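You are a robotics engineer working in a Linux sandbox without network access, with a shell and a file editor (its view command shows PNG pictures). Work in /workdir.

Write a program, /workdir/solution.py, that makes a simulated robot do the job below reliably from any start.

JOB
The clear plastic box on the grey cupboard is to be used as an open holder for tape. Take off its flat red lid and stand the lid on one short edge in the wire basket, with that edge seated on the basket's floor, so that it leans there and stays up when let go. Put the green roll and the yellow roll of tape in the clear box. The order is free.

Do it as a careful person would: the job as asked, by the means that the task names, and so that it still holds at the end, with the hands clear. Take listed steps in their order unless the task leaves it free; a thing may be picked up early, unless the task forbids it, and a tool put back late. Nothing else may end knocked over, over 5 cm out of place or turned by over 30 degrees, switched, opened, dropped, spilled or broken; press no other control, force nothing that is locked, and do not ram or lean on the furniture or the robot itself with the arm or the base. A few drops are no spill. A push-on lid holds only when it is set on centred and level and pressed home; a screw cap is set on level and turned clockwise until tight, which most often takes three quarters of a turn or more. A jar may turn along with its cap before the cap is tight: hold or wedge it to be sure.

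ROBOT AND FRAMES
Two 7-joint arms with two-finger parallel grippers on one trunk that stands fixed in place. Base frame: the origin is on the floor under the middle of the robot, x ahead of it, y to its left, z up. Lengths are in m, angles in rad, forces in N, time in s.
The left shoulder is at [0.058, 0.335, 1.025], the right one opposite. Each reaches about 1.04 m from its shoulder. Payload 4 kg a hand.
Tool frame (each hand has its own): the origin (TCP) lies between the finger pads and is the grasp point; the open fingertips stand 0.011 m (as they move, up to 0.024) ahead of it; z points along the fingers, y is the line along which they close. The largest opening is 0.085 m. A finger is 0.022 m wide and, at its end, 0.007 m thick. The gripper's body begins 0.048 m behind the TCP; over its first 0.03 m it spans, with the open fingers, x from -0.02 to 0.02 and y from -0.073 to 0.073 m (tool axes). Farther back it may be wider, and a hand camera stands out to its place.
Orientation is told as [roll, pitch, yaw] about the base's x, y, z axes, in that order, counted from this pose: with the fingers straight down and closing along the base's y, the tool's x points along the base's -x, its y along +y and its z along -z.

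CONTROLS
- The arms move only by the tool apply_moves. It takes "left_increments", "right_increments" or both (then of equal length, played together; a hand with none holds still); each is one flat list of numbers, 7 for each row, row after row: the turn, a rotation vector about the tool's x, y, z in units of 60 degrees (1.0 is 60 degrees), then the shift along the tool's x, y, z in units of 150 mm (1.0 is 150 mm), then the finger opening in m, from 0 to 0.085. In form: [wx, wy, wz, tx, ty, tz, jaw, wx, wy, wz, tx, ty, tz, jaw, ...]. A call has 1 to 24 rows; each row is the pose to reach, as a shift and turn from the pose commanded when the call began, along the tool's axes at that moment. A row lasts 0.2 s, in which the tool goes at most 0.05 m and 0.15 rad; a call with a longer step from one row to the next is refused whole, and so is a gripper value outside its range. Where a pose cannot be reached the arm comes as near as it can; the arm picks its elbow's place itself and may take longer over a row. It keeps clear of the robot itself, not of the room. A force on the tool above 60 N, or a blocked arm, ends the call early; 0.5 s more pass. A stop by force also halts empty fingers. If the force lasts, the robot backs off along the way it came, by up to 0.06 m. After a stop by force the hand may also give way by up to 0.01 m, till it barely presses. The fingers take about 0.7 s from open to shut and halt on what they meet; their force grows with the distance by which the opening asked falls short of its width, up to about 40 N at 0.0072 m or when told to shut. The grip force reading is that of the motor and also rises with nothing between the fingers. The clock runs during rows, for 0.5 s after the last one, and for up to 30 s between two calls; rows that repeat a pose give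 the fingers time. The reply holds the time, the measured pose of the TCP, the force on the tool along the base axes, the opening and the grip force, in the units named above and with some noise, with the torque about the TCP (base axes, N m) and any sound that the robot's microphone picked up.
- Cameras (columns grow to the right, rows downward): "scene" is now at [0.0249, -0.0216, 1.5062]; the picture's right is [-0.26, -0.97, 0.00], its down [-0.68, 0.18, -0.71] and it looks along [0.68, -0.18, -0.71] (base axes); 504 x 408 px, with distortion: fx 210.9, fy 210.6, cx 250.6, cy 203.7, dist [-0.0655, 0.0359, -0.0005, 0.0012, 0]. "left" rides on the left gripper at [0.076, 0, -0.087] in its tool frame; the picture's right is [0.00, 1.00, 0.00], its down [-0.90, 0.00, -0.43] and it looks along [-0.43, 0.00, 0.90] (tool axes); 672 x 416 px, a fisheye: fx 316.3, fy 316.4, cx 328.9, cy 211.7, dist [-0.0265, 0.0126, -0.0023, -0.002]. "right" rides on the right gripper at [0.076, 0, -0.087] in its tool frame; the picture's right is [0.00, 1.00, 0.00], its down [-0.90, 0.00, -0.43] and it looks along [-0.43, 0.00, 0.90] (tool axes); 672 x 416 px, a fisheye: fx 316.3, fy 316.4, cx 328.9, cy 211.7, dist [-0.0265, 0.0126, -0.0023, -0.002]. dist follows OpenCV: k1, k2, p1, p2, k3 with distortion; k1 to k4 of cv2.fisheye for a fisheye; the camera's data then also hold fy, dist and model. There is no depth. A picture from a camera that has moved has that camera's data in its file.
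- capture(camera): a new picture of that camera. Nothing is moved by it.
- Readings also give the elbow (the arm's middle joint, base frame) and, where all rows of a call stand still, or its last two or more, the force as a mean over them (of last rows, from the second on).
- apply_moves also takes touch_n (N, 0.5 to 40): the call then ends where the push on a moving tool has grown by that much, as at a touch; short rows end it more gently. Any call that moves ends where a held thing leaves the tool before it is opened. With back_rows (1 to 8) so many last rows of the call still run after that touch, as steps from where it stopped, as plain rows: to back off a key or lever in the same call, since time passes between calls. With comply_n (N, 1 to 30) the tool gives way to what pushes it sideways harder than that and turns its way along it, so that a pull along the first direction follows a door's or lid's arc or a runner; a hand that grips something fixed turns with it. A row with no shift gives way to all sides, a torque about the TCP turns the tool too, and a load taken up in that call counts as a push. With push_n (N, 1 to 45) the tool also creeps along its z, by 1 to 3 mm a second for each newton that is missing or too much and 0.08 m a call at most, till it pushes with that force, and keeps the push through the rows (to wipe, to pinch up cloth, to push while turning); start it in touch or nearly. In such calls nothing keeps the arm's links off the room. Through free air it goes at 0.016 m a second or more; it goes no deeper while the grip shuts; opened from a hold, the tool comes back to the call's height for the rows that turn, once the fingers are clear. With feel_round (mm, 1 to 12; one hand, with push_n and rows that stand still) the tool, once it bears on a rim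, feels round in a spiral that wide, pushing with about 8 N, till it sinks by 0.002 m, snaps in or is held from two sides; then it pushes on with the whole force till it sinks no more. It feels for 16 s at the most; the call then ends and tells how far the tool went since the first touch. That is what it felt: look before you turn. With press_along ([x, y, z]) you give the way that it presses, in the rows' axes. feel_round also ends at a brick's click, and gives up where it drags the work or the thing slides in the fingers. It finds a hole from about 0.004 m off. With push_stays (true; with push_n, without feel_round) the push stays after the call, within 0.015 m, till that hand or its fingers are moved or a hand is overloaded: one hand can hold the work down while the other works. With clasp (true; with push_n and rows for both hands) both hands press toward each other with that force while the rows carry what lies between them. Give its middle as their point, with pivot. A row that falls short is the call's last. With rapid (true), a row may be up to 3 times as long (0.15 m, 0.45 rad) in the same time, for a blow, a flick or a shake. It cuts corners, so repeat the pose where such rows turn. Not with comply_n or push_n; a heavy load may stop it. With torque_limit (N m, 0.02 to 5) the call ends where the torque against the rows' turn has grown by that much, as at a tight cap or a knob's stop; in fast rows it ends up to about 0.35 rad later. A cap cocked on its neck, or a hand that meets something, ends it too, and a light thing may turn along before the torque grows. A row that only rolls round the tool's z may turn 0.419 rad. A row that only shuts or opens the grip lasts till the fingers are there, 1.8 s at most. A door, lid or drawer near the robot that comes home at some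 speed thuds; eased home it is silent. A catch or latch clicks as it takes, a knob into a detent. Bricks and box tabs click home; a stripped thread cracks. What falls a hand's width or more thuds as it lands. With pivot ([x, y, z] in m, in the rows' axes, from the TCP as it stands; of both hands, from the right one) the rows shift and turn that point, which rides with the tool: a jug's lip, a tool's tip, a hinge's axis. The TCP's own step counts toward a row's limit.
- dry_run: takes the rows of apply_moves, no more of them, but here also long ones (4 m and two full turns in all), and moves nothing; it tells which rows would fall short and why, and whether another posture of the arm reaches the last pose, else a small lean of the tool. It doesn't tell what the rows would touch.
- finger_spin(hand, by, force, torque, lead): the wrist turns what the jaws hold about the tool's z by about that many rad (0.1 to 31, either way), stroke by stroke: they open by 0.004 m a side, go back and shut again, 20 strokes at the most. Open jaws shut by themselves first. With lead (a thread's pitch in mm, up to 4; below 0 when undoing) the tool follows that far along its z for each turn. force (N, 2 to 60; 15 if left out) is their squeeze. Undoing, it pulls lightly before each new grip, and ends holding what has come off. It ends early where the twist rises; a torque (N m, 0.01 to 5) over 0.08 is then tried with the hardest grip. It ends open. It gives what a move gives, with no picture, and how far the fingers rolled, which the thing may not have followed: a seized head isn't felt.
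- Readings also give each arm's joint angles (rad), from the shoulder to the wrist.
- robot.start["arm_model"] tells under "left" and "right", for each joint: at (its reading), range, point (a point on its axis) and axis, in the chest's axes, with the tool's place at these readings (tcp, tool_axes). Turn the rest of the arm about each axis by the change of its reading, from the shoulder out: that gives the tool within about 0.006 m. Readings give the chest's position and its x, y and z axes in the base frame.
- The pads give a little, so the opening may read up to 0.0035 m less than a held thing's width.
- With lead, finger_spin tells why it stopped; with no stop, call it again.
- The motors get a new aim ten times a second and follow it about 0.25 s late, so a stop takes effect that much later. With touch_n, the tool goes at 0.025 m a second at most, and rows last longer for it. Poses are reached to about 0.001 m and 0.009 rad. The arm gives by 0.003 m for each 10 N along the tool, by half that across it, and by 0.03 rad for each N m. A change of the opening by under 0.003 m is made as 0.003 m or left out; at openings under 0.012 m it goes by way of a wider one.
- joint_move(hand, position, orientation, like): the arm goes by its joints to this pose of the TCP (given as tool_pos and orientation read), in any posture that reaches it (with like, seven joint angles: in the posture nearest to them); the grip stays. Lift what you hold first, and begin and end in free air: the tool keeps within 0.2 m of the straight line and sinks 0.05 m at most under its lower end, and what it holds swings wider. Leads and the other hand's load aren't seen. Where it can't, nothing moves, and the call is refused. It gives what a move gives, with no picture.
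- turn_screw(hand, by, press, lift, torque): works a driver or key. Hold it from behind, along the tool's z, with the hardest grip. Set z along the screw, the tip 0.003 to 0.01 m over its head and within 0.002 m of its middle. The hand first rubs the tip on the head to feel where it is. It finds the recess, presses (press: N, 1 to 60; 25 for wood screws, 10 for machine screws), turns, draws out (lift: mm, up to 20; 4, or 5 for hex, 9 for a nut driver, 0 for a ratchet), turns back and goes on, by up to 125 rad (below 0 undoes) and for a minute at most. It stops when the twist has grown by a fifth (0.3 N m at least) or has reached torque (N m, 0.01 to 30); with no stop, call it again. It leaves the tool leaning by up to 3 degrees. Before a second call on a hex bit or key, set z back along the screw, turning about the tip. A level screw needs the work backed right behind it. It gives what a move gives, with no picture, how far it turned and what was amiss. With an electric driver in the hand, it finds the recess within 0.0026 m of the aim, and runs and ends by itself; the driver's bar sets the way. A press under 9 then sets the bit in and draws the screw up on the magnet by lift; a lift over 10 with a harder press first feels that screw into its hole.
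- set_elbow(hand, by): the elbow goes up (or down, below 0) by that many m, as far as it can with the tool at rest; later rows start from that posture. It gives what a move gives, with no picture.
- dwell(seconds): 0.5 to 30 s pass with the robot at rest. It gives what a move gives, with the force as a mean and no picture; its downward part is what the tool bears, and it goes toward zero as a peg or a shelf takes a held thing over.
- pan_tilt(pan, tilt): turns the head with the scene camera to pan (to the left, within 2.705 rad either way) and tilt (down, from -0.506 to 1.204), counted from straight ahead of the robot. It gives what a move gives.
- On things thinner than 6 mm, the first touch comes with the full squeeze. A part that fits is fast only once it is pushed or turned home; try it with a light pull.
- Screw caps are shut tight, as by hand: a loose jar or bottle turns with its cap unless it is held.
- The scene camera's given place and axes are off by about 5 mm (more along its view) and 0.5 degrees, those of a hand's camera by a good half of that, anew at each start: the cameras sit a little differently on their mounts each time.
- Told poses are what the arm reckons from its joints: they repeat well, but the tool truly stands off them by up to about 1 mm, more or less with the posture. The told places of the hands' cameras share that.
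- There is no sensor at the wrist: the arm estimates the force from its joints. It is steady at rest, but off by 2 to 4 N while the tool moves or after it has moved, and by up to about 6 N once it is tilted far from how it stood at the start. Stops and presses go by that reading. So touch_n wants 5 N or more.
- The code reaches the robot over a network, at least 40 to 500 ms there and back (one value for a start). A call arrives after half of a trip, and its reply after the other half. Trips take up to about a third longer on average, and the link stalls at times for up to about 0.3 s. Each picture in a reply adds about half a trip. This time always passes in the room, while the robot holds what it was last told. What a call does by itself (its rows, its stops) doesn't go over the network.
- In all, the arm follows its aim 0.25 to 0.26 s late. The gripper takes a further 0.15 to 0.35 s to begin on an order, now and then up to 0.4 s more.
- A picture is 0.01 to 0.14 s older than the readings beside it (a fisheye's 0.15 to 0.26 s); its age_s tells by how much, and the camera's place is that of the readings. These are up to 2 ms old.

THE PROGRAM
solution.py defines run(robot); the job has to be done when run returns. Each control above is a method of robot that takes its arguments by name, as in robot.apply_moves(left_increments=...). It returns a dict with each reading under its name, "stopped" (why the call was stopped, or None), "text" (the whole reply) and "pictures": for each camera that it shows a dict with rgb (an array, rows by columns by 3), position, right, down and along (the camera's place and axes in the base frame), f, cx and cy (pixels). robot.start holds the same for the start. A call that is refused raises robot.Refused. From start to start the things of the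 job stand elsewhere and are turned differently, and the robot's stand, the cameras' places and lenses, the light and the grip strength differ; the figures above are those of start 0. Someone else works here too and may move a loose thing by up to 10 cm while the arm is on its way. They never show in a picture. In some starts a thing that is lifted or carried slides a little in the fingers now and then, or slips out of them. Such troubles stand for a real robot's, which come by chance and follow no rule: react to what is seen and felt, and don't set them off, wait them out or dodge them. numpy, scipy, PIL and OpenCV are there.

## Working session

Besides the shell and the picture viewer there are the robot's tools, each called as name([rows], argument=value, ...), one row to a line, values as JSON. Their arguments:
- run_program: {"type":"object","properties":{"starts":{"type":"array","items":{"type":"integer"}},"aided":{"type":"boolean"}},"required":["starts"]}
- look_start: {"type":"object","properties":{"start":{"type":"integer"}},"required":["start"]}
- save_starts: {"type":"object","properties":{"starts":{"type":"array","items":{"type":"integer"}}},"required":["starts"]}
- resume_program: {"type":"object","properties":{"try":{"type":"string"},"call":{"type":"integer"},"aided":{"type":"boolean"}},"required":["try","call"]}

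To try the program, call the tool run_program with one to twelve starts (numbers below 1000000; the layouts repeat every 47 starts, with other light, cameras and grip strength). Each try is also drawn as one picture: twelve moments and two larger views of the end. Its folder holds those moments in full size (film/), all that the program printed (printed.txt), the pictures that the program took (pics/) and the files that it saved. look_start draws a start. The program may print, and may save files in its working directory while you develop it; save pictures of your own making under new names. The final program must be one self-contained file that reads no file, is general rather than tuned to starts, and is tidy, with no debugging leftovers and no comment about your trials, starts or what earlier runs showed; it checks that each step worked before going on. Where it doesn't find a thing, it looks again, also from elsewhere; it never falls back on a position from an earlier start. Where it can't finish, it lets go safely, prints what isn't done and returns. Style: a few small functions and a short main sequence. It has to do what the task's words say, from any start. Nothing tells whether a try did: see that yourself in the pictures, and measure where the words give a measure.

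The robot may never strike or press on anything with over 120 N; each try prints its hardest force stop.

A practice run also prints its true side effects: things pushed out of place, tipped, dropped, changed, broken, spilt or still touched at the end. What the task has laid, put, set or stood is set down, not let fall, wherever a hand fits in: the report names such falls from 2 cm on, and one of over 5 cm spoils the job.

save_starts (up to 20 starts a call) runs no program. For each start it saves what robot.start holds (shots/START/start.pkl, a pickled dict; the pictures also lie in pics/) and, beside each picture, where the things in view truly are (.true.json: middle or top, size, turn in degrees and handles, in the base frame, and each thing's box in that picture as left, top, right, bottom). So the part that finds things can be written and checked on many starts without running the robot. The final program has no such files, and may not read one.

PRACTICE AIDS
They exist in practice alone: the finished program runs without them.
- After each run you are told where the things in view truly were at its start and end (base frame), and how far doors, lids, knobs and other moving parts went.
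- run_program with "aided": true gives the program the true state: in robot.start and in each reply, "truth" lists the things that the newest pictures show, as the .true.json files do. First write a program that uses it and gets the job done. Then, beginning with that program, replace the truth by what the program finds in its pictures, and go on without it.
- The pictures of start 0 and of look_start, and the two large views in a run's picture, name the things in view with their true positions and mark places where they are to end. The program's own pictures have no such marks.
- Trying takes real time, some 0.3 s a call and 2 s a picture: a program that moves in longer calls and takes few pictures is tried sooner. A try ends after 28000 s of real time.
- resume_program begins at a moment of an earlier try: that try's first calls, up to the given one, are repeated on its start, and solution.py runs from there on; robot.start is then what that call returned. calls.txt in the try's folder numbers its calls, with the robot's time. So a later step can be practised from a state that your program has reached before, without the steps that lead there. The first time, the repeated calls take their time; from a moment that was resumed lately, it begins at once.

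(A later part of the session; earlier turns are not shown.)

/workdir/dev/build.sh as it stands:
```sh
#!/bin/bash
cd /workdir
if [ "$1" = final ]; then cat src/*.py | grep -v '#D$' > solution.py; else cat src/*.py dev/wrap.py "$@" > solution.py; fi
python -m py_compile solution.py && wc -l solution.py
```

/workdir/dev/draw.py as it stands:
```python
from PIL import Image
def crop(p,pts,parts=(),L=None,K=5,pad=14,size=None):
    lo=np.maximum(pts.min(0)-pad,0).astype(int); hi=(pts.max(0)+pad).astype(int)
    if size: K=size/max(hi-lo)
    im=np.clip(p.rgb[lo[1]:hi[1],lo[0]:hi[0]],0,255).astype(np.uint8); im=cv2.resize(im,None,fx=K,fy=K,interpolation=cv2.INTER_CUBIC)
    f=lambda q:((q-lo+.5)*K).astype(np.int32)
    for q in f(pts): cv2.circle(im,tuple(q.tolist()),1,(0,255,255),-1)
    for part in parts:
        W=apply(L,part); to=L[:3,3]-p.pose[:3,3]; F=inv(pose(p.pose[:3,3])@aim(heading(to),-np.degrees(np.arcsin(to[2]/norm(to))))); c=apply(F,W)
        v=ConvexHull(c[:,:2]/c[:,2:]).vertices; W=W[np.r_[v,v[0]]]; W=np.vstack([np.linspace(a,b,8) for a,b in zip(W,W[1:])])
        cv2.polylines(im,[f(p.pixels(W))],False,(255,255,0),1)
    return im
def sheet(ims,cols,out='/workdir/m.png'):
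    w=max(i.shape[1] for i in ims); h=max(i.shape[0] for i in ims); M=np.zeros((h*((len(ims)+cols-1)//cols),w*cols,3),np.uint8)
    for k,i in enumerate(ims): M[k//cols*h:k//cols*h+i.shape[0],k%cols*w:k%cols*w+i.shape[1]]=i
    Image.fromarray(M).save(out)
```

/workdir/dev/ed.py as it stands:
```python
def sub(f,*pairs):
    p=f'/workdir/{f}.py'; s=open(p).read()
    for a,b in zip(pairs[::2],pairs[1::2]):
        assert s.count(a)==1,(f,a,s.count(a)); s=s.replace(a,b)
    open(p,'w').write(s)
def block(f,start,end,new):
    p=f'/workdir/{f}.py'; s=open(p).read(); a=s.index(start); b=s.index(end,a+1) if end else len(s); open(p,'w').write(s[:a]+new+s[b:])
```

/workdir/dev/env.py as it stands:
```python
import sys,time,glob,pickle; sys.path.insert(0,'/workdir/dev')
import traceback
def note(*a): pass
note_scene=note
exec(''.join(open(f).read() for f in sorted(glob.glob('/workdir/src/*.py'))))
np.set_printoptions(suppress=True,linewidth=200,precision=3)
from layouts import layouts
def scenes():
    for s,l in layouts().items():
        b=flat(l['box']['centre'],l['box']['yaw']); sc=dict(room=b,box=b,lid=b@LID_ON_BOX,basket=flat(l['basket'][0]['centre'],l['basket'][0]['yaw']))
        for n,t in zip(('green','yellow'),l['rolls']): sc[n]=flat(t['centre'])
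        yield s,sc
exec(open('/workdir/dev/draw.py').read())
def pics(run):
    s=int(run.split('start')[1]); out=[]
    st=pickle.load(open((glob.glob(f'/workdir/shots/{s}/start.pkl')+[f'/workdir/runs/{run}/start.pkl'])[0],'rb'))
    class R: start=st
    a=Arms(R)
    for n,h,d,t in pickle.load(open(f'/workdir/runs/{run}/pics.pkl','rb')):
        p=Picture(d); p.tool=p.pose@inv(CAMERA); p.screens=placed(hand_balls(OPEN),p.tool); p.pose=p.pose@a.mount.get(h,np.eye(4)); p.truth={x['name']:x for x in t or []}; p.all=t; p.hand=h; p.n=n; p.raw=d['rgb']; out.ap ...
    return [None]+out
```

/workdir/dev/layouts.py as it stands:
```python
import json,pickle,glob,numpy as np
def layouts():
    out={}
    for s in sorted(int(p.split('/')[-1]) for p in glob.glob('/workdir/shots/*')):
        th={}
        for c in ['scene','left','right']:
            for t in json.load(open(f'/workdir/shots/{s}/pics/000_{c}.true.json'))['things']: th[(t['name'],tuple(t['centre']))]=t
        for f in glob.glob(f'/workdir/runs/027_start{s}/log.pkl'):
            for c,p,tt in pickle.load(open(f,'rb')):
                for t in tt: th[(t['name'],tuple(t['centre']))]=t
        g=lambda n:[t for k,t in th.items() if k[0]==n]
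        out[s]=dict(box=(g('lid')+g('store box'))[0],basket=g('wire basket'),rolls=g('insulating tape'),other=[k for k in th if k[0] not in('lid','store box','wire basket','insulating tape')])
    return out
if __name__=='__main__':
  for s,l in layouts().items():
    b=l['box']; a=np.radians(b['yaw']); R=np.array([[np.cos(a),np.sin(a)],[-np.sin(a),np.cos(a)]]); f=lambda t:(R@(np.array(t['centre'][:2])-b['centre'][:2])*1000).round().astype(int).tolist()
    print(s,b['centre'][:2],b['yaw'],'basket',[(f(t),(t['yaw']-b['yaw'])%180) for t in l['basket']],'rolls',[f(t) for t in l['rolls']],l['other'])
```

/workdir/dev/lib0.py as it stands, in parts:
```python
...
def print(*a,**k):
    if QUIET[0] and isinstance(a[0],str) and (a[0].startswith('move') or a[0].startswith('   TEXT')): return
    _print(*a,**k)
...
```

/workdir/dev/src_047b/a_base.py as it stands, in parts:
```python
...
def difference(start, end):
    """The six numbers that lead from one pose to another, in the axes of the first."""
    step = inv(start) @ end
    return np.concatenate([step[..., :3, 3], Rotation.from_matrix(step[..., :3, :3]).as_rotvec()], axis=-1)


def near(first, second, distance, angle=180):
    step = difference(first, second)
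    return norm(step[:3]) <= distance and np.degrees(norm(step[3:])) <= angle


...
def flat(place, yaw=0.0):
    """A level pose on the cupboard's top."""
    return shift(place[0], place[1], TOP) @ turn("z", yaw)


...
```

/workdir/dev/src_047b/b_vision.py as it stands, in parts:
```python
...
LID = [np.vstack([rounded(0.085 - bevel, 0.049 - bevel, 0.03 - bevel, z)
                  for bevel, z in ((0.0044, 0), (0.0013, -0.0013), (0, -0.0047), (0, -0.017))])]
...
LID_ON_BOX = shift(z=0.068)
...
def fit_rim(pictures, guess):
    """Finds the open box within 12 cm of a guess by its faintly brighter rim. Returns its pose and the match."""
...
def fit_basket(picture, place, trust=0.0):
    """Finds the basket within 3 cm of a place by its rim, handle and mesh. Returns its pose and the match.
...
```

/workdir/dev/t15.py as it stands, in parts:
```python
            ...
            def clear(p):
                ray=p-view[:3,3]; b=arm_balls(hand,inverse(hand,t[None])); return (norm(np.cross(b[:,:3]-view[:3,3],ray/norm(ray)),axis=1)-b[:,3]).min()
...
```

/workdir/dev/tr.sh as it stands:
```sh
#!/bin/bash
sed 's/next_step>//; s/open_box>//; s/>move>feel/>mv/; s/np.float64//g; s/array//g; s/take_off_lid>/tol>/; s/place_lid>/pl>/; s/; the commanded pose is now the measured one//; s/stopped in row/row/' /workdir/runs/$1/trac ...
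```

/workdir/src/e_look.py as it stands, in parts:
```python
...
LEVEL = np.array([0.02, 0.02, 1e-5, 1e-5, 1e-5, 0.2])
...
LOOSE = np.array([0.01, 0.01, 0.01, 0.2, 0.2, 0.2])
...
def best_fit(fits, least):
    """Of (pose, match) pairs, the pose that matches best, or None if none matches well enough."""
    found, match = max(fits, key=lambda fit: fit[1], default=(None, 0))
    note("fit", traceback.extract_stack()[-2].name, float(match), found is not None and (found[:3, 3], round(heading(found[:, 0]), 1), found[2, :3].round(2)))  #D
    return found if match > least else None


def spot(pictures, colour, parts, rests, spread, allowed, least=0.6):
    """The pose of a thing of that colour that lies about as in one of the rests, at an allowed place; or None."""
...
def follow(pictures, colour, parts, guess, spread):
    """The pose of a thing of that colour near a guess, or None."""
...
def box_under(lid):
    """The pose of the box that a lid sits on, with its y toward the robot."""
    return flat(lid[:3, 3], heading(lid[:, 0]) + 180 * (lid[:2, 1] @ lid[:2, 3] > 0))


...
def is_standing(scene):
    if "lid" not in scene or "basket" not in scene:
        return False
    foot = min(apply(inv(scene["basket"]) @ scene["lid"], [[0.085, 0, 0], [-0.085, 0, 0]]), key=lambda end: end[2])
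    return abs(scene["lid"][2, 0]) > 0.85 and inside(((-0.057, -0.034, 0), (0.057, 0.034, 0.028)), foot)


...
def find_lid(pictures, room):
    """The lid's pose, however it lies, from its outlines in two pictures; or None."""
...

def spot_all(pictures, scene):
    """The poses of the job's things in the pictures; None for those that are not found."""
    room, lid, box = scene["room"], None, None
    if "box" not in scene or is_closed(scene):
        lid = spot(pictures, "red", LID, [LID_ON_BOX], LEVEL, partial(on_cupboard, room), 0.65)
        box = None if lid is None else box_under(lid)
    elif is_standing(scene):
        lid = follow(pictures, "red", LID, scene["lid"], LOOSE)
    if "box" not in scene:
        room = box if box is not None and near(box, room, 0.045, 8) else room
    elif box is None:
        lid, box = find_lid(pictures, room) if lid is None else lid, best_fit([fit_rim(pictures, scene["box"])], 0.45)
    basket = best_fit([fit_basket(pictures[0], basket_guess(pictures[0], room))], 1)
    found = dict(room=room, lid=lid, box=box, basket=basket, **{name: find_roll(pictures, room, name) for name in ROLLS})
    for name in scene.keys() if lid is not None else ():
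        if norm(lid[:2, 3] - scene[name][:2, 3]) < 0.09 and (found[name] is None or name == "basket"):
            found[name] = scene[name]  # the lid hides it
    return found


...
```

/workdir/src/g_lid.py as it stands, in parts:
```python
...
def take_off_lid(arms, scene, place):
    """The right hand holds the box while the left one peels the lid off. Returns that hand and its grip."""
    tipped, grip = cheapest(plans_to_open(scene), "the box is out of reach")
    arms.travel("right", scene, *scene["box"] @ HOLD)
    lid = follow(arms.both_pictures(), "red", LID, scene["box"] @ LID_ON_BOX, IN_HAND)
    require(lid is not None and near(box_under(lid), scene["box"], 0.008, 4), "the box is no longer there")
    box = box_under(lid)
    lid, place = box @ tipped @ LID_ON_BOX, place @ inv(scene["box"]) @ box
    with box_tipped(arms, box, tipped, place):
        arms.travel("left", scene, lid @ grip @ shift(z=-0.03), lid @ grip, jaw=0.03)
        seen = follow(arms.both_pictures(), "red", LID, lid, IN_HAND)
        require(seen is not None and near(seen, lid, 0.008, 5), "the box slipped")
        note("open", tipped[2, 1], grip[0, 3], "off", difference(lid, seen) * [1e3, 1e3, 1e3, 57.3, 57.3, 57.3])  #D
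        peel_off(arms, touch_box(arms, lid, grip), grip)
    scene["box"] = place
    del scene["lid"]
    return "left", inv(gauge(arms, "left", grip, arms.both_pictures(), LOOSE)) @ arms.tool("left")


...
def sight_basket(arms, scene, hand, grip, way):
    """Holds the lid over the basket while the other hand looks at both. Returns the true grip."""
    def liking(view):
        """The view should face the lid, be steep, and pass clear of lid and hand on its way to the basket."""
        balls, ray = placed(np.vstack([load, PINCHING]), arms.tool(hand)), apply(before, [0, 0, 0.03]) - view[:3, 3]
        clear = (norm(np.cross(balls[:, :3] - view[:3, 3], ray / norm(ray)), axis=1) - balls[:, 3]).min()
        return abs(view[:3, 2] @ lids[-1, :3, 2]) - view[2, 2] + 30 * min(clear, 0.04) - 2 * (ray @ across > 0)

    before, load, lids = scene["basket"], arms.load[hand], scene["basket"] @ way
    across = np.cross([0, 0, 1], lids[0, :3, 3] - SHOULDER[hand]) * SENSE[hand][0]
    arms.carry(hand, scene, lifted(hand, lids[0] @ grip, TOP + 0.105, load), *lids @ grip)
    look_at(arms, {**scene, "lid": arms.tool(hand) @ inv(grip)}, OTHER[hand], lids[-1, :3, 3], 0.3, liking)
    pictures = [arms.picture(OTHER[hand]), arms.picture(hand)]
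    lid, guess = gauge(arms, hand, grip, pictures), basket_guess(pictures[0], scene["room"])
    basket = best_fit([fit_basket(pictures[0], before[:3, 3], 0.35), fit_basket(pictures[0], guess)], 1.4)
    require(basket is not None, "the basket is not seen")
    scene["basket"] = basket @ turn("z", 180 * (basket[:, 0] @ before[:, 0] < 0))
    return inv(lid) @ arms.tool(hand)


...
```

run_program(starts=[47,50,51,52,53,54,60,67,69,77,96,111], aided=true)

```text
start 47: the program ran to its end; ended at 426 s after 227 calls; force stops 0; side effects: none; picture: runs/051_start47/film.png
truly, at the start (base frame, m): store box middle [0.849, -0.03, 0.83], turned 45.0 degrees; lid middle [0.849, -0.03, 0.859], turned 45.0 degrees; wire basket middle [1.012, 0.067, 0.83], turned 124.0 degrees; insulating tape middle [0.673, 0.058, 0.809], turned -8.0 degrees; insulating tape middle [0.707, -0.272, 0.809], turned -174.0 degrees
truly, at the end (base frame, m): store box middle [0.814, -0.051, 0.83], turned 51.0 degrees; lid middle [0.989, 0.083, 0.9], turned -129.0 degrees; wire basket middle [1.012, 0.067, 0.83], turned 124.0 degrees; insulating tape middle [0.839, -0.022, 0.813], turned 27.0 degrees; insulating tape middle [0.793, -0.079, 0.813], turned 113.0 degrees; buffed ring middle [0.837, 0.14, 0.801], turned 155.0 degrees; buffed ring middle [0.869, 0.155, 0.801], turned 55.0 degrees; buffed ring middle [0.884, 0.189, 0.801], turned -45.0 degrees; cleaner timer dial middle [1.0, 0.257, 0.862], turned to 0.0 degrees (shut 0.0, open 150.0); cleaner lid middle [1.094, 0.221, 0.926], turned to -0.0 degrees (shut 0.0, open 105.0); ultrasonic cleaner middle [1.088, 0.227, 0.861], turned -135.0 degrees; cleaner start key middle [1.058, 0.3, 0.856],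 slid to -0.0 (shut 0.0, open 0.002)
truly, parts that move: cleaner timer dial turns from 0 (shut) to 150 (open) degrees: 0 at the start, 0 to 0 on the way, 0 at the end; cleaner lid turns from 0 (shut) to 105 (open) degrees: -0 at the start, -0 to -0 on the way, -0 at the end; cleaner start key slides from 0 (shut) to 2 (open) mm: -0 at the start, -0 to -0 on the way, -0 at the end; right low cupboard door turns from 0 (shut) to 108 (open) degrees: 0 at the start, 0 to 0 on the way, 0 at the end; top drawer slides from 0 (shut) to 315 (open) mm: 0 at the start, 0 to 0 on the way, 0 at the end
Trouble: the fingers missed the yellow roll
The job is done.

start 50: the program ran to its end; ended at 361 s after 193 calls; force stops 0; side effects: none; picture: runs/051_start50/film.png
truly, at the start (base frame, m): store box middle [0.826, -0.099, 0.83], turned 40.0 degrees; lid middle [0.826, -0.099, 0.859], turned 40.0 degrees; wire basket middle [1.002, -0.139, 0.83], turned -143.0 degrees; insulating tape middle [0.76, 0.023, 0.809], turned 29.0 degrees; insulating tape middle [0.514, -0.224, 0.809], turned 8.0 degrees
truly, at the end (base frame, m): store box middle [0.802, -0.118, 0.83], turned 40.0 degrees; lid middle [0.972, -0.148, 0.9], turned -59.0 degrees; wire basket middle [1.001, -0.137, 0.83], turned -143.0 degrees; insulating tape middle [0.83, -0.095, 0.813], turned -31.0 degrees; insulating tape middle [0.773, -0.139, 0.813], turned 146.0 degrees; buffed ring middle [0.829, 0.071, 0.801], turned 150.0 degrees; buffed ring middle [0.861, 0.084, 0.801], turned 50.0 degrees; buffed ring middle [0.879, 0.116, 0.801], turned -50.0 degrees; cleaner timer dial middle [1.001, 0.173, 0.862], turned to 0.0 degrees (shut 0.0, open 150.0); cleaner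 lid middle [1.091, 0.129, 0.926], turned to -0.0 degrees (shut 0.0, open 105.0); ultrasonic cleaner middle [1.085, 0.136, 0.861], turned -140.0 degrees; cleaner start key middle [1.063, 0.212, 0.856], slid to -0.0 (shut 0.0, open 0.002)
truly, parts that move: cleaner lid turns from 0 (shut) to 105 (open) degrees: -0 at the start, -0 to -0 on the way, -0 at the end; cleaner timer dial turns from 0 (shut) to 150 (open) degrees: 0 at the start, 0 to 0 on the way, 0 at the end; cleaner start key slides from 0 (shut) to 2 (open) mm: -0 at the start, -0 to -0 on the way, -0 at the end; right low cupboard door turns from 0 (shut) to 108 (open) degrees: 0 at the start, 0 to 0 on the way, 0 at the end; top drawer slides from 0 (shut) to 315 (open) mm: 0 at the start, 0 to 0 on the way, 0 at the end; second drawer slides from 0 (shut) to 315 (open) mm: 0 at the start, 0 to 0 on the way, 0 at the end
The job is done.

start 51: the program ran to its end; ended at 444 s after 241 calls; force stops 0; side effects: none; picture: runs/051_start51/film.png
truly, at the start (base frame, m): store box middle [0.835, 0.049, 0.83], turned 48.0 degrees; lid middle [0.835, 0.049, 0.859], turned 48.0 degrees; wire basket middle [0.91, 0.183, 0.83], turned -132.0 degrees; insulating tape middle [0.756, 0.138, 0.809], turned 37.0 degrees; insulating tape middle [0.624, 0.089, 0.809], turned -94.0 degrees
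truly, at the end (base frame, m): store box middle [0.818, 0.031, 0.83], turned 48.0 degrees; lid middle [0.936, 0.194, 0.9], turned 129.0 degrees; wire basket middle [0.911, 0.179, 0.83], turned -130.0 degrees; insulating tape middle [0.845, 0.059, 0.813], turned 26.0 degrees; insulating tape middle [0.796, 0.003, 0.813], turned -125.0 degrees; buffed ring middle [0.815, 0.218, 0.801], turned 158.0 degrees; buffed ring middle [0.846, 0.235, 0.801], turned 58.0 degrees; buffed ring middle [0.859, 0.269, 0.801], turned -42.0 degrees; cleaner timer dial middle [0.972, 0.342, 0.862], turned to 0.0 degrees (shut 0.0, open 150.0); cleaner lid middle [1.067, 0.311, 0.926], turned to -0.0 degrees (shut 0.0, open 105.0); ultrasonic cleaner middle [1.061, 0.317, 0.861], turned -132.0 degrees
truly, parts that move: cleaner lid turns from 0 (shut) to 105 (open) degrees: -0 at the start, -0 to -0 on the way, -0 at the end; cleaner timer dial turns from 0 (shut) to 150 (open) degrees: 0 at the start, 0 to 0 on the way, 0 at the end; right low cupboard door turns from 0 (shut) to 108 (open) degrees: 0 at the start, 0 to 0 on the way, 0 at the end; cleaner start key slides from 0 (shut) to 2 (open) mm: -0 at the start, -0 to -0 on the way, -0 at the end
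The job is done.

start 52: the program ran to its end; ended at 494 s after 228 calls; force stops 0; side effects: none; picture: runs/051_start52/film.png
truly, at the start (base frame, m): store box middle [0.818, -0.073, 0.83], turned 41.0 degrees; lid middle [0.818, -0.073, 0.859], turned 41.0 degrees; wire basket middle [0.97, -0.127, 0.83], turned -23.0 degrees; insulating tape middle [0.736, 0.06, 0.809], turned 87.0 degrees; insulating tape middle [0.592, -0.267, 0.809], turned 35.0 degrees
truly, at the end (base frame, m): store box middle [0.795, -0.093, 0.83], turned 40.0 degrees; lid middle [0.939, -0.126, 0.9], turned -107.0 degrees; wire basket middle [0.97, -0.128, 0.83], turned -23.0 degrees; insulating tape middle [0.823, -0.068, 0.813], turned 20.0 degrees; insulating tape middle [0.766, -0.119, 0.813], turned -90.0 degrees; buffed ring middle [0.82, 0.097, 0.801], turned 151.0 degrees; buffed ring middle [0.853, 0.109, 0.801], turned 51.0 degrees; buffed ring middle [0.871, 0.142, 0.801], turned -49.0 degrees; cleaner timer dial middle [0.993, 0.2, 0.862], turned to 0.0 degrees (shut 0.0, open 150.0); cleaner lid middle [1.083, 0.156, 0.926], turned to -0.0 degrees (shut 0.0, open 105.0); ultrasonic cleaner middle [1.077, 0.162, 0.861], turned -139.0 degrees
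truly, parts that move: cleaner timer dial turns from 0 (shut) to 150 (open) degrees: 0 at the start, 0 to 0 on the way, 0 at the end; cleaner lid turns from 0 (shut) to 105 (open) degrees: -0 at the start, -0 to -0 on the way, -0 at the end; cleaner start key slides from 0 (shut) to 2 (open) mm: -0 at the start, -0 to -0 on the way, -0 at the end; top drawer slides from 0 (shut) to 315 (open) mm: 0 at the start, 0 to 0 on the way, 0 at the end; second drawer slides from 0 (shut) to 315 (open) mm: 0 at the start, 0 to 0 on the way, 0 at the end; right low cupboard door turns from 0 (shut) to 108 (open) degrees: 0 at the start, 0 to 0 on the way, 0 at the end
The job is done.

start 53: the program ran to its end; ended at 553 s after 285 calls; force stops 0; side effects: none; picture: runs/051_start53/film.png
truly, at the start (base frame, m): store box middle [0.741, 0.055, 0.83], turned 50.0 degrees; lid middle [0.741, 0.055, 0.859], turned 50.0 degrees; wire basket middle [0.857, 0.014, 0.83], turned -133.0 degrees; insulating tape middle [0.688, -0.067, 0.809], turned 47.0 degrees; insulating tape middle [0.519, -0.05, 0.809], turned -113.0 degrees; buffed ring middle [0.716, 0.223, 0.801], turned 160.0 degrees; buffed ring middle [0.746, 0.241, 0.801], turned 60.0 degrees
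truly, at the end (base frame, m): store box middle [0.741, 0.054, 0.83], turned 50.0 degrees; lid middle [0.829, 0.001, 0.9], turned -57.0 degrees; wire basket middle [0.853, 0.016, 0.83], turned -133.0 degrees; insulating tape middle [0.765, 0.078, 0.813], turned -38.0 degrees; insulating tape middle [0.72, 0.023, 0.813], turned -146.0 degrees; buffed ring middle [0.716, 0.223, 0.801], turned 160.0 degrees; buffed ring middle [0.746, 0.241, 0.801], turned 60.0 degrees; buffed ring middle [0.759, 0.275, 0.801], turned -40.0 degrees; cleaner timer dial middle [0.87, 0.352, 0.862], turned to 0.0 degrees (shut 0.0, open 150.0); cleaner lid middle [0.966, 0.324, 0.926], turned to -0.0 degrees (shut 0.0, open 105.0); cleaner start key middle [0.924, 0.4, 0.856], slid to -0.0 (shut 0.0, open 0.002); ultrasonic cleaner middle [0.959, 0.329, 0.861], turned -130.0 degrees
truly, parts that move: cleaner timer dial turns from 0 (shut) to 150 (open) degrees: 0 at the start, 0 to 0 on the way, 0 at the end; cleaner lid turns from 0 (shut) to 105 (open) degrees: -0 at the start, -0 to -0 on the way, -0 at the end; cleaner start key slides from 0 (shut) to 2 (open) mm: -0 at the start, -0 to -0 on the way, -0 at the end; top drawer slides from 0 (shut) to 315 (open) mm: 0 at the start, 0 to 0 on the way, 0 at the end; right low cupboard door turns from 0 (shut) to 108 (open) degrees: 0 at the start, 0 to 0 on the way, 0 at the end
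Trouble: the right hand did not get there: stopped in row 18 (right hand): the force on the tool changed by as much as was asked; the commanded pose now lies on the row's line, as far along as the tool got
The job is done.

start 54: the program ran to its end; ended at 401 s after 192 calls; force stops 0; side effects: none; picture: runs/051_start54/film.png
truly, at the start (base frame, m): store box middle [0.8, -0.098, 0.83], turned 39.0 degrees; lid middle [0.8, -0.098, 0.859], turned 39.0 degrees; wire basket middle [0.922, -0.018, 0.83], turned 129.0 degrees; insulating tape middle [0.644, -0.02, 0.809], turned -10.0 degrees; insulating tape middle [0.537, -0.09, 0.809], turned -110.0 degrees
truly, at the end (base frame, m): store box middle [0.799, -0.099, 0.83], turned 40.0 degrees; lid middle [0.896, -0.001, 0.9], turned -133.0 degrees; wire basket middle [0.921, -0.017, 0.83], turned 129.0 degrees; insulating tape middle [0.828, -0.076, 0.813], turned -57.0 degrees; insulating tape middle [0.771, -0.125, 0.813], turned 153.0 degrees; buffed ring middle [0.806, 0.071, 0.801], turned 149.0 degrees; buffed ring middle [0.839, 0.083, 0.801], turned 49.0 degrees; buffed ring middle [0.858, 0.115, 0.801], turned -51.0 degrees; cleaner timer dial middle [0.98, 0.171, 0.862], turned to 0.0 degrees (shut 0.0, open 150.0); cleaner lid middle [1.069, 0.125, 0.926], turned to -0.0 degrees (shut 0.0, open 105.0); cleaner start key middle [1.043, 0.208, 0.856], slid to -0.0 (shut 0.0, open 0.002); ultrasonic cleaner middle [1.064, 0.132, 0.861], turned -141.0 degrees
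truly, parts that move: cleaner timer dial turns from 0 (shut) to 150 (open) degrees: 0 at the start, 0 to 0 on the way, 0 at the end; cleaner lid turns from 0 (shut) to 105 (open) degrees: -0 at the start, -0 to -0 on the way, -0 at the end; cleaner start key slides from 0 (shut) to 2 (open) mm: -0 at the start, -0 to -0 on the way, -0 at the end; right low cupboard door turns from 0 (shut) to 108 (open) degrees: 0 at the start, 0 to 0 on the way, 0 at the end
The job is done.

start 60: the program ran to its end; ended at 486 s after 227 calls; force stops 0; side effects: none; picture: runs/051_start60/film.png
truly, at the start (base frame, m): store box middle [0.78, -0.094, 0.83], turned 43.0 degrees; lid middle [0.78, -0.094, 0.859], turned 43.0 degrees; wire basket middle [0.876, 0.01, 0.83], turned 136.0 degrees; insulating tape middle [0.615, -0.105, 0.809], turned -49.0 degrees; insulating tape middle [0.544, -0.203, 0.809], turned 36.0 degrees
truly, at the end (base frame, m): store box middle [0.78, -0.094, 0.83], turned 43.0 degrees; lid middle [0.849, 0.023, 0.9], turned -128.0 degrees; wire basket middle [0.877, 0.01, 0.83], turned 136.0 degrees; insulating tape middle [0.806, -0.069, 0.813], turned -70.0 degrees; insulating tape middle [0.751, -0.119, 0.813], turned 170.0 degrees; buffed ring middle [0.775, 0.076, 0.801], turned 153.0 degrees; buffed ring middle [0.807, 0.09, 0.801], turned 53.0 degrees; buffed ring middle [0.824, 0.123, 0.801], turned -47.0 degrees; cleaner timer dial middle [0.942, 0.186, 0.862], turned to 0.0 degrees (shut 0.0, open 150.0); cleaner lid middle [1.034, 0.147, 0.926], turned to -0.0 degrees (shut 0.0, open 105.0); cleaner start key middle [1.002, 0.228, 0.856], slid to -0.0 (shut 0.0, open 0.002); ultrasonic cleaner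 middle [1.028, 0.153, 0.861], turned -137.0 degrees
truly, parts that move: cleaner timer dial turns from 0 (shut) to 150 (open) degrees: 0 at the start, 0 to 0 on the way, 0 at the end; cleaner lid turns from 0 (shut) to 105 (open) degrees: -0 at the start, -0 to -0 on the way, -0 at the end; cleaner start key slides from 0 (shut) to 2 (open) mm: -0 at the start, -0 to -0 on the way, -0 at the end; right low cupboard door turns from 0 (shut) to 108 (open) degrees: 0 at the start, 0 to 0 on the way, 0 at the end; top drawer slides from 0 (shut) to 315 (open) mm: 0 at the start, 0 to 0 on the way, 0 at the end
The job is done.

start 67: the program ran to its end; ended at 418 s after 225 calls; force stops 0; side effects: none; picture: runs/051_start67/film.png
truly, at the start (base frame, m): store box middle [0.825, -0.137, 0.83], turned 38.0 degrees; lid middle [0.825, -0.137, 0.859], turned 38.0 degrees; wire basket middle [0.754, -0.003, 0.83], turned -44.0 degrees; insulating tape middle [0.673, -0.067, 0.809], turned -31.0 degrees; insulating tape middle [0.593, -0.113, 0.809], turned -123.0 degrees
truly, at the end (base frame, m): store box middle [0.823, -0.138, 0.83], turned 38.0 degrees; lid middle [0.764, -0.027, 0.901], turned 37.0 degrees; wire basket middle [0.752, -0.002, 0.83], turned -43.0 degrees; insulating tape middle [0.852, -0.113, 0.813], turned -17.0 degrees; insulating tape middle [0.795, -0.159, 0.813], turned 143.0 degrees; buffed ring middle [0.834, 0.033, 0.801], turned 148.0 degrees; buffed ring middle [0.867, 0.044, 0.801], turned 48.0 degrees; buffed ring middle [0.886, 0.076, 0.801], turned -52.0 degrees; cleaner timer dial middle [1.01, 0.129, 0.862], turned to 0.0 degrees (shut 0.0, open 150.0); cleaner lid middle [1.098, 0.082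, 0.926], turned to -0.0 degrees (shut 0.0, open 105.0); cleaner start key middle [1.073, 0.165, 0.856], slid to -0.0 (shut 0.0, open 0.002); ultrasonic cleaner middle [1.093, 0.089, 0.861], turned -142.0 degrees
truly, parts that move: cleaner lid turns from 0 (shut) to 105 (open) degrees: -0 at the start, -0 to -0 on the way, -0 at the end; cleaner timer dial turns from 0 (shut) to 150 (open) degrees: 0 at the start, 0 to 0 on the way, 0 at the end; cleaner start key slides from 0 (shut) to 2 (open) mm: -0 at the start, -0 to -0 on the way, -0 at the end; right low cupboard door turns from 0 (shut) to 108 (open) degrees: 0 at the start, 0 to 0 on the way, 0 at the end
Trouble: the fingers missed the green roll
The job is done.

start 69: the program ran to its end; ended at 671 s after 298 calls; force stops 0; side effects: none; picture: runs/051_start69/film.png
truly, at the start (base frame, m): store box middle [0.802, 0.085, 0.83], turned 49.0 degrees; lid middle [0.802, 0.085, 0.859], turned 49.0 degrees; wire basket middle [0.876, 0.22, 0.83], turned -131.0 degrees; insulating tape middle [0.941, 0.14, 0.809], turned 66.0 degrees; insulating tape middle [0.506, -0.014, 0.809], turned 150.0 degrees
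truly, at the end (base frame, m): store box middle [0.768, 0.085, 0.83], turned 62.0 degrees; lid middle [0.9, 0.233, 0.901], turned 134.0 degrees; wire basket middle [0.876, 0.218, 0.83], turned -130.0 degrees; insulating tape middle [0.787, 0.115, 0.813], turned 69.0 degrees; insulating tape middle [0.751, 0.051, 0.813], turned 148.0 degrees; buffed ring middle [0.78, 0.254, 0.801], turned 159.0 degrees; buffed ring middle [0.81, 0.271, 0.801], turned 59.0 degrees; buffed ring middle [0.824, 0.306, 0.801], turned -41.0 degrees; cleaner timer dial middle [0.935, 0.38, 0.862], turned to 0.0 degrees (shut 0.0, open 150.0); cleaner lid middle [1.031, 0.35, 0.926], turned to -0.0 degrees (shut 0.0, open 105.0); ultrasonic cleaner middle [1.024, 0.356, 0.861], turned -131.0 degrees; cleaner start key middle [0.991, 0.427, 0.856], slid to -0.0 (shut 0.0, open 0.002)
truly, parts that move: cleaner timer dial turns from 0 (shut) to 150 (open) degrees: 0 at the start, 0 to 0 on the way, 0 at the end; cleaner lid turns from 0 (shut) to 105 (open) degrees: -0 at the start, -0 to -0 on the way, -0 at the end; cleaner start key slides from 0 (shut) to 2 (open) mm: -0 at the start, -0 to -0 on the way, -0 at the end; right low cupboard door turns from 0 (shut) to 108 (open) degrees: 0 at the start, 0 to 0 on the way, 0 at the end; top drawer slides from 0 (shut) to 315 (open) mm: 0 at the start, 0 to 0 on the way, 0 at the end
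Trouble: the fingers missed the yellow roll
The job is done.

start 77: the program ran to its end; ended at 485 s after 258 calls; force stops 0; side effects: none; picture: runs/051_start77/film.png
truly, at the start (base frame, m): store box middle [0.831, -0.104, 0.83], turned 40.0 degrees; lid middle [0.831, -0.104, 0.859], turned 40.0 degrees; wire basket middle [0.926, 0.017, 0.83], turned -140.0 degrees; insulating tape middle [0.65, -0.04, 0.809], turned -151.0 degrees; insulating tape middle [0.59, -0.174, 0.809], turned 155.0 degrees
truly, at the end (base frame, m): store box middle [0.809, -0.123, 0.83], turned 39.0 degrees; lid middle [0.897, 0.007, 0.901], turned 127.0 degrees; wire basket middle [0.925, 0.018, 0.83], turned -140.0 degrees; insulating tape middle [0.837, -0.101, 0.813], turned 158.0 degrees; insulating tape middle [0.783, -0.143, 0.813], turned -81.0 degrees; buffed ring middle [0.836, 0.065, 0.801], turned 150.0 degrees; buffed ring middle [0.869, 0.078, 0.801], turned 50.0 degrees; buffed ring middle [0.888, 0.11, 0.801], turned -50.0 degrees; cleaner timer dial middle [1.01, 0.166, 0.862], turned to 0.0 degrees (shut 0.0, open 150.0); cleaner lid middle [1.099, 0.121, 0.926], turned to -0.0 degrees (shut 0.0, open 105.0); cleaner start key middle [1.072, 0.204, 0.856], slid to -0.0 (shut 0.0, open 0.002); ultrasonic cleaner middle [1.094, 0.127, 0.861], turned -140.0 degrees
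truly, parts that move: cleaner timer dial turns from 0 (shut) to 150 (open) degrees: 0 at the start, 0 to 0 on the way, 0 at the end; cleaner lid turns from 0 (shut) to 105 (open) degrees: -0 at the start, -0 to -0 on the way, -0 at the end; cleaner start key slides from 0 (shut) to 2 (open) mm: -0 at the start, -0 to -0 on the way, -0 at the end; right low cupboard door turns from 0 (shut) to 108 (open) degrees: 0 at the start, 0 to 0 on the way, 0 at the end; top drawer slides from 0 (shut) to 315 (open) mm: 0 at the start, 0 to 0 on the way, 0 at the end
Trouble: the fingers missed the yellow roll
The job is done.

start 96: the program ran to its end; ended at 505 s after 233 calls; force stops 0; side effects: none; picture: runs/051_start96/film.png
truly, at the start (base frame, m): store box middle [0.777, -0.028, 0.83], turned 41.0 degrees; lid middle [0.777, -0.028, 0.859], turned 41.0 degrees; wire basket middle [0.961, 0.015, 0.83], turned 94.0 degrees; insulating tape middle [0.62, 0.018, 0.809], turned -17.0 degrees; insulating tape middle [0.538, -0.137, 0.809], turned -170.0 degrees
truly, at the end (base frame, m): store box middle [0.777, -0.028, 0.83], turned 41.0 degrees; lid middle [0.952, -0.011, 0.9], turned -8.0 degrees; wire basket middle [0.96, 0.017, 0.83], turned 95.0 degrees; insulating tape middle [0.802, -0.002, 0.813], turned -65.0 degrees; insulating tape middle [0.748, -0.054, 0.813], turned -71.0 degrees; buffed ring middle [0.778, 0.141, 0.801], turned 151.0 degrees; buffed ring middle [0.811, 0.155, 0.801], turned 51.0 degrees; buffed ring middle [0.829, 0.187, 0.801], turned -49.0 degrees; cleaner timer dial middle [0.95, 0.246, 0.862], turned to 0.0 degrees (shut 0.0, open 150.0); cleaner lid middle [1.04, 0.203, 0.926], turned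 to -0.0 degrees (shut 0.0, open 105.0); ultrasonic cleaner middle [1.034, 0.209, 0.861], turned -139.0 degrees; cleaner start key middle [1.011, 0.285, 0.856], slid to -0.0 (shut 0.0, open 0.002)
truly, parts that move: cleaner timer dial turns from 0 (shut) to 150 (open) degrees: 0 at the start, 0 to 0 on the way, 0 at the end; cleaner lid turns from 0 (shut) to 105 (open) degrees: -0 at the start, -0 to -0 on the way, -0 at the end; cleaner start key slides from 0 (shut) to 2 (open) mm: -0 at the start, -0 to -0 on the way, -0 at the end; right low cupboard door turns from 0 (shut) to 108 (open) degrees: 0 at the start, 0 to 0 on the way, 0 at the end; top drawer slides from 0 (shut) to 315 (open) mm: 0 at the start, 0 to 0 on the way, 0 at the end
Trouble: the left hand did not get there: stopped in row 2 (left hand): the held thing left the tool; the commanded pose is now the measured one
The job is done.

start 111: the program ran to its end; ended at 406 s after 179 calls; force stops 0; side effects: none; picture: runs/051_start111/film.png
truly, at the start (base frame, m): store box middle [0.752, -0.121, 0.83], turned 39.0 degrees; lid middle [0.752, -0.121, 0.859], turned 39.0 degrees; wire basket middle [0.98, -0.152, 0.83], turned -149.0 degrees; insulating tape middle [0.879, 0.001, 0.809], turned 139.0 degrees; insulating tape middle [0.599, -0.156, 0.809], turned -177.0 degrees
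truly, at the end (base frame, m): store box middle [0.751, -0.12, 0.83], turned 39.0 degrees; lid middle [0.796, -0.212, 0.818], turned 29.0 degrees; wire basket middle [0.98, -0.152, 0.83], turned -149.0 degrees; insulating tape middle [0.879, 0.001, 0.809], turned 139.0 degrees; insulating tape middle [0.602, -0.013, 0.809], turned 172.0 degrees
truly, parts that move: cleaner timer dial turns from 0 (shut) to 150 (open) degrees: 0 at the start, 0 to 0 on the way, 0 at the end; cleaner lid turns from 0 (shut) to 105 (open) degrees: -0 at the start, -0 to -0 on the way, -0 at the end; cleaner start key slides from 0 (shut) to 2 (open) mm: -0 at the start, -0 to -0 on the way, -0 at the end; right low cupboard door turns from 0 (shut) to 108 (open) degrees: 0 at the start, 0 to 0 on the way, 0 at the end; top drawer slides from 0 (shut) to 315 (open) mm: 0 at the start, 0 to 0 on the way, 0 at the end
Trouble: the right hand did not get there: stopped in row 10 (left hand): the held thing left the tool; the commanded pose is now the measured one
Trouble: the box is no longer there
Trouble: the box is no longer there
Trouble: the box is no longer there
Not done: the lid is not standing in the basket; the green roll is not in the box; the yellow roll is not in the box
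```

```bash
cd /workdir && python dev/sum.py 051 | sed 's/!!the [a-z]* hand did not get there: stopped in row [0-9]* ([a-z]* hand)://g' | cut -c1-330; echo; dev/tr.sh 051_start111 190 | grep -m1 -A48 'peel_off>grip' | grep -v -E 'swing|VIEW|rise|travel'
```

```text
051_start47 touch5.6 PEEL(0,T,-2N,0.017) g2/1 g3/1 g2/1 g1/1 g1/0 s[38,-14,18,-121,8,-11] o[39,-13,18,-122,10,-9] g/r b1 y/r !!the fingers missed the yellow roll y/r b3
051_start50 touch6.2 PEEL(0,T,-1N,0.017) g1/1 g3/1 elbow80 g2/1 g1/0 g1/1 s[38,-12,17,-121,7,-10] o[38,-11,17,-121,7,-9] g/r b2 y/r b1
051_start51 touch6.3 PEEL(0,T,0N,0.017) g1/1 g2/1 g3/3 elbow31 g2/2 g0/0 g0/1 s[38,-13,19,-120,8,-11] o[42,-12,20,-119,17,-6] g3/5 g0/0 g0/0 s[38,-13,19,-121,7,-11] o[37,-12,18,-122,8,-9] g/l b3 y/l b2
051_start52 y/r b0 touch7.5 PEEL(0,T,-2N,0.017) g2/2 elbow188 g1/2 g2/1 g1/0 g1/0 s[37,-12,17,-121,7,-10] o[38,-14,17,-121,8,-10] g/r b3 y/r b2
051_start53 g/r b0 touch5.4 PEEL(0,T,-1N,0.017) g1/1 g3/2 elbow154 g3/1 g0/0 g0/0 g3/3 s[41,-9,18,-121,8,-8] o[40,-9,18,-122,8,-8] g/r STOP@179:move_roll>pick_roll>move:the force on the tool change  the force on t g/r b1 y/l b1
051_start54 touch6.4 PEEL(0,T,1N,0.017) g1/1 g1/2 g1/1 g0/0 g1/0 s[38,-15,17,-121,8,-11] o[39,-15,17,-121,9,-10] g/r b4 y/r b5
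051_start60 g/r b0 touch6.2 PEEL(0,T,-1N,0.017) g1/0 g1/1 g2/0 g1/0 g1/0 s[37,-14,18,-121,8,-11] o[38,-15,18,-121,9,-11] g/r b3 y/r b2
051_start67 touch6.3 PEEL(0,T,0N,0.017) g1/2 g1/1 g2/1 g1/0 g0/0 s[37,-14,19,-121,7,-11] o[38,-15,18,-121,9,-10] g/r !!the fingers missed the green roll g/r b6 y/r b3
051_start69 shove box right g/l b0 touch5.7 PEEL(0,T,-2N,0.017) g1/1 g3/1 g3/1 elbow32 g1/1 g0/0 g0/0 s[36,-13,19,-121,7,-11] o[36,-13,19,-121,7,-11] g/r b3 y/l !!the fingers missed the yellow roll y/l b4
051_start77 touch6.2 PEEL(0,T,-0N,0.017) g1/1 g3/1 elbow55 g1/1 elbow241 g6/1 g2/1 g1/0 g1/0 s[38,-14,20,-121,8,-11] o[39,-15,20,-121,8,-11] g/r b2 y/r !!the fingers missed the yellow roll y/r b2
051_start96 touch6.6 PEEL(0,T,0N,0.017) g2/1 g3/1 elbow36 g3/1 g1/0 g1/0 s[37,-13,19,-121,7,-11] o[37,-13,18,-122,9,-10] g/r b1 y/l STOP@179:move_roll>carry>move:the held thing left the tool  the held thing le y/l b2
051_start111 y/l b0 touch6.7 PEEL(0,T,-1N,0.017) STOP@80:take_off_lid>box_tipped>move:the held thing left the tool  the held thing  !!the box is no longer there !!the box is no longer there !!the box is no longer there

74 t168.9 tol>peel_off>grip left p[0.7002,-0.0956,0.8804] F[0.7,0.1,0.5] w0.0168 g38.7
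75 t172.0 tol>peel_off>feel left p[0.7031,-0.0986,0.9084] F[1.2,1.5,-0.6] w0.0168 g38.8 X{'heard': 'pop'}
     = lid [0.765, -0.138, 0.894] y38.0 t11 [0.876, 0.912]
# PEEL 0 0.028 True -0.608 0.017
76 t173.8 tol>peel_off>mv left p[0.703,-0.099,0.9334] F[-0.3,0.3,-0.6] w0.0168 g38.8
     = lid [0.765, -0.138, 0.919] y38.0 t11 [0.901, 0.937]
77 t175.8 tol>box_tipped>feel right p[0.7111,-0.1533,0.8252] F[2.8,-2.6,1.0] w0.0776 g38.9
     = store box [0.752, -0.121, 0.834] y39.0 t1 [0.803, 0.865]
78 t177.0 tol>box_tipped>feel right p[0.7112,-0.1529,0.8222] F[3.2,-4.0,1.6] w0.0776 g38.3
     = store box [0.752, -0.121, 0.831] y39.0 t0 [0.8, 0.862]
79 t178.5 tol>box_tipped>grip right p[0.7112,-0.153,0.8223] F[3.1,-4.1,2.3] w0.0852 g0.1
80 t181.3 tol>box_tipped>mv right p[0.6693,-0.1863,0.8998] F[2.3,-3.9,0.4] w0.0852 g0.0 STOP row 10 (left hand): the held thing left the tool X{'stopped in row 10 (left hand)': 'the held thi
     = lid [0.805, -0.211, 0.826] y32.0 t10 [0.808, 0.843]
# TROUBLE the right hand did not get there: row 10 (left hand): the held thing left the tool
81 t183.2 free_hands>let_go>draw_back>grip left p[0.7028,-0.0992,0.9335] F[0.8,-0.1,-0.9] w0.03 g0.0
     = lid [0.796, -0.212, 0.818] y29.0 t0 [0.81, 0.827]
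82 t186.7 free_hands>let_go>draw_back>feel left p[0.6664,-0.053,0.9456] F[0.7,1.2,-0.2] w0.03 g0.2
86 t198.8 free_hands>let_go>grip left p[0.379,0.3406,1.1635] F[1.3,1.3,0.9] w0.0852 g0.1
87 t202.2 free_hands>let_go>draw_back>feel right p[0.6252,-0.2221,0.9203] F[4.0,-3.8,2.6] w0.0852 g0.0
92 t214.9 free_hands>let_go>grip right p[0.3787,-0.3367,1.1628] F[0.6,-2.0,-0.3] w0.0852 g0.1
101 tNone survey>both_pictures>picture left PIC10
103 tNone survey>both_pictures>picture right PIC11
# fit spot 0.684 (([ 0.7805, -0.166 ,  0.868 ]), (29.6), ([-0.,  0.,  1.]))
# fit spot_all 1.918 (([ 0.9792, -0.1509,  0.8   ]), (31.0), ([0., 0., 1.]))
# fit spot 0.911 (([0.8811, 0.0021, 0.8   ]), (150.3), ([ 0., -0.,  1.]))
# fit spot 1.0 (([ 0.6032, -0.0125,  0.8   ]), (46.4), ([-0., -0.,  1.]))
# SCENE lid[-7, -52, 68]y-9z1.00 box[-7, -52, 0]y-9z1.00 basket[157, -165, 0]y-8z1.00 green[177, 16, 0]y111z1.00 yellow[-49, 178, 0]y8z1.00 missing 
109 tNone tol>both_pictures>picture left PIC12
111 tNone tol>both_pictures>picture right PIC13
```

```bash
cd /workdir && cat > dev/t19.py <<'E'
exec(open('/workdir/dev/env.py').read())
import re
from multiprocessing import Pool
M=[]
def note(*a):
    if a[0]=='fit': M.append(a[2])
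def job(run):
    P=pics(run); tr=open(f'/workdir/runs/{run}/trace.txt').read(); ks=[int(k) for k in re.findall(r'survey>both_pictures>picture left PIC(\d+)',tr)]; out=[]
    room=None
    for k in ks:
        t={**P[k].truth,**P[k+1].truth}
        if room is None: room=flat(t['store box']['centre'],t['store box']['yaw'])
        if 'lid' not in t or t['lid']['tilt']>45: continue
        closed=abs(t['lid']['centre'][2]-0.859)<0.0015 and t['lid']['tilt']<2
        M.clear(); lid=spot(P[k:k+2],'red',LID,[LID_ON_BOX],LEVEL,partial(on_cupboard,room),0.3)
        if lid is None: out.append((run,closed,M[0],0,0,0,0)); continue
        f=follow(P[k:k+2],'red',LID,lid,LOOSE); d=difference(lid,f) if f is not None else np.ones(6)
        out.append((run,closed,M[0],M[1],norm(d[:3])*1e3,norm(d[3:])*57.3,norm(lid[:2,3]-t['lid']['centre'][:2])*1e3))
    return out
with Pool(2) as Pl: R=sum(Pl.map(job,[r.split('/')[-1] for a in sys.argv[1:] for r in glob.glob(f'/workdir/runs/{a}*')]),[])
A=np.array([r[2:] for r in R if r[1]]); print(len(A)); print(np.percentile(A,[0,5,50,95,100],axis=0))
for r in R:
    if not r[1]: print(r[0],np.array(r[2:]))
E
export OMP_NUM_THREADS=1; time python dev/t19.py 046 047 048 049 050 051
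```

```text
79
[[0.993 0.691 0.144 0.103 0.294]
 [1.    0.787 0.309 0.171 0.381]
 [1.    0.991 1.032 0.42  1.477]
 [1.    1.    3.142 1.068 3.307]
 [1.    1.    8.783 2.062 5.851]]
046_start14 [ 0.465  1.    11.332 16.731 10.205]
046_start14 [ 0.472  1.    38.095  6.355 17.489]
046_start10 [ 0.581  0.912 80.558 39.233 73.554]
046_start9 [ 0.649  0.97   9.042 11.     7.29 ]
046_start9 [ 0.754  0.998 80.232  4.95  66.623]
046_start12 [ 0.481  0.902  7.872 13.263  8.181]
046_start12 [ 0.392  0.951 38.725  2.037  3.397]
048_start19 [0.494 1.    9.119 9.873 8.922]
049_start1 [ 0.723  0.947 18.82  38.832 10.326]
051_start111 [ 0.684  0.944 61.966  0.525 48.49 ]
051_start111 [ 0.679  0.941 62.46   0.489 48.491]
051_start111 [ 0.684  0.933 62.407  0.603 48.438]
real	1m4.523s
user	1m50.301s
sys	0m4.424s
```

```bash
cd /workdir && python - <<'E'
exec(open('dev/ed.py').read())
block('src/e_look','def spot_all','    basket = best_fit([fit_basket(pictures[0]','''def find_closed_lid(pictures, room):
    """The lid's pose if both pictures show it sitting on the box, or None."""
    lid = spot(pictures, "red", LID, [LID_ON_BOX], LEVEL, partial(on_cupboard, room), 0.8)
    checked = None if lid is None else follow(pictures, "red", LID, lid, LOOSE)
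    return lid if checked is not None and near(checked, lid, 0.015, 4) else None


def spot_all(pictures, scene):
    """The poses of the job's things in the pictures; None for those that are not found."""
    room, lid = scene["room"], find_closed_lid(pictures, scene["room"])
    box = None if lid is None else box_under(lid)
    if "box" not in scene:
        room = box if box is not None and near(box, room, 0.045, 8) else room
    elif box is None:
        lid = follow(pictures, "red", LID, scene["lid"], LOOSE) if is_standing(scene) else None
        lid = find_lid(pictures, room) if lid is None else lid
        box = best_fit([fit_rim(pictures, scene["box"])], 0.45)
''')
sub('src/g_lid','''    scene["box"] = place
    del scene["lid"]
''','''        scene["box"] = place
        del scene["lid"]
''')
E
dev/build.sh; cp -r src dev/src_052
```

```text
1535 solution.py
```

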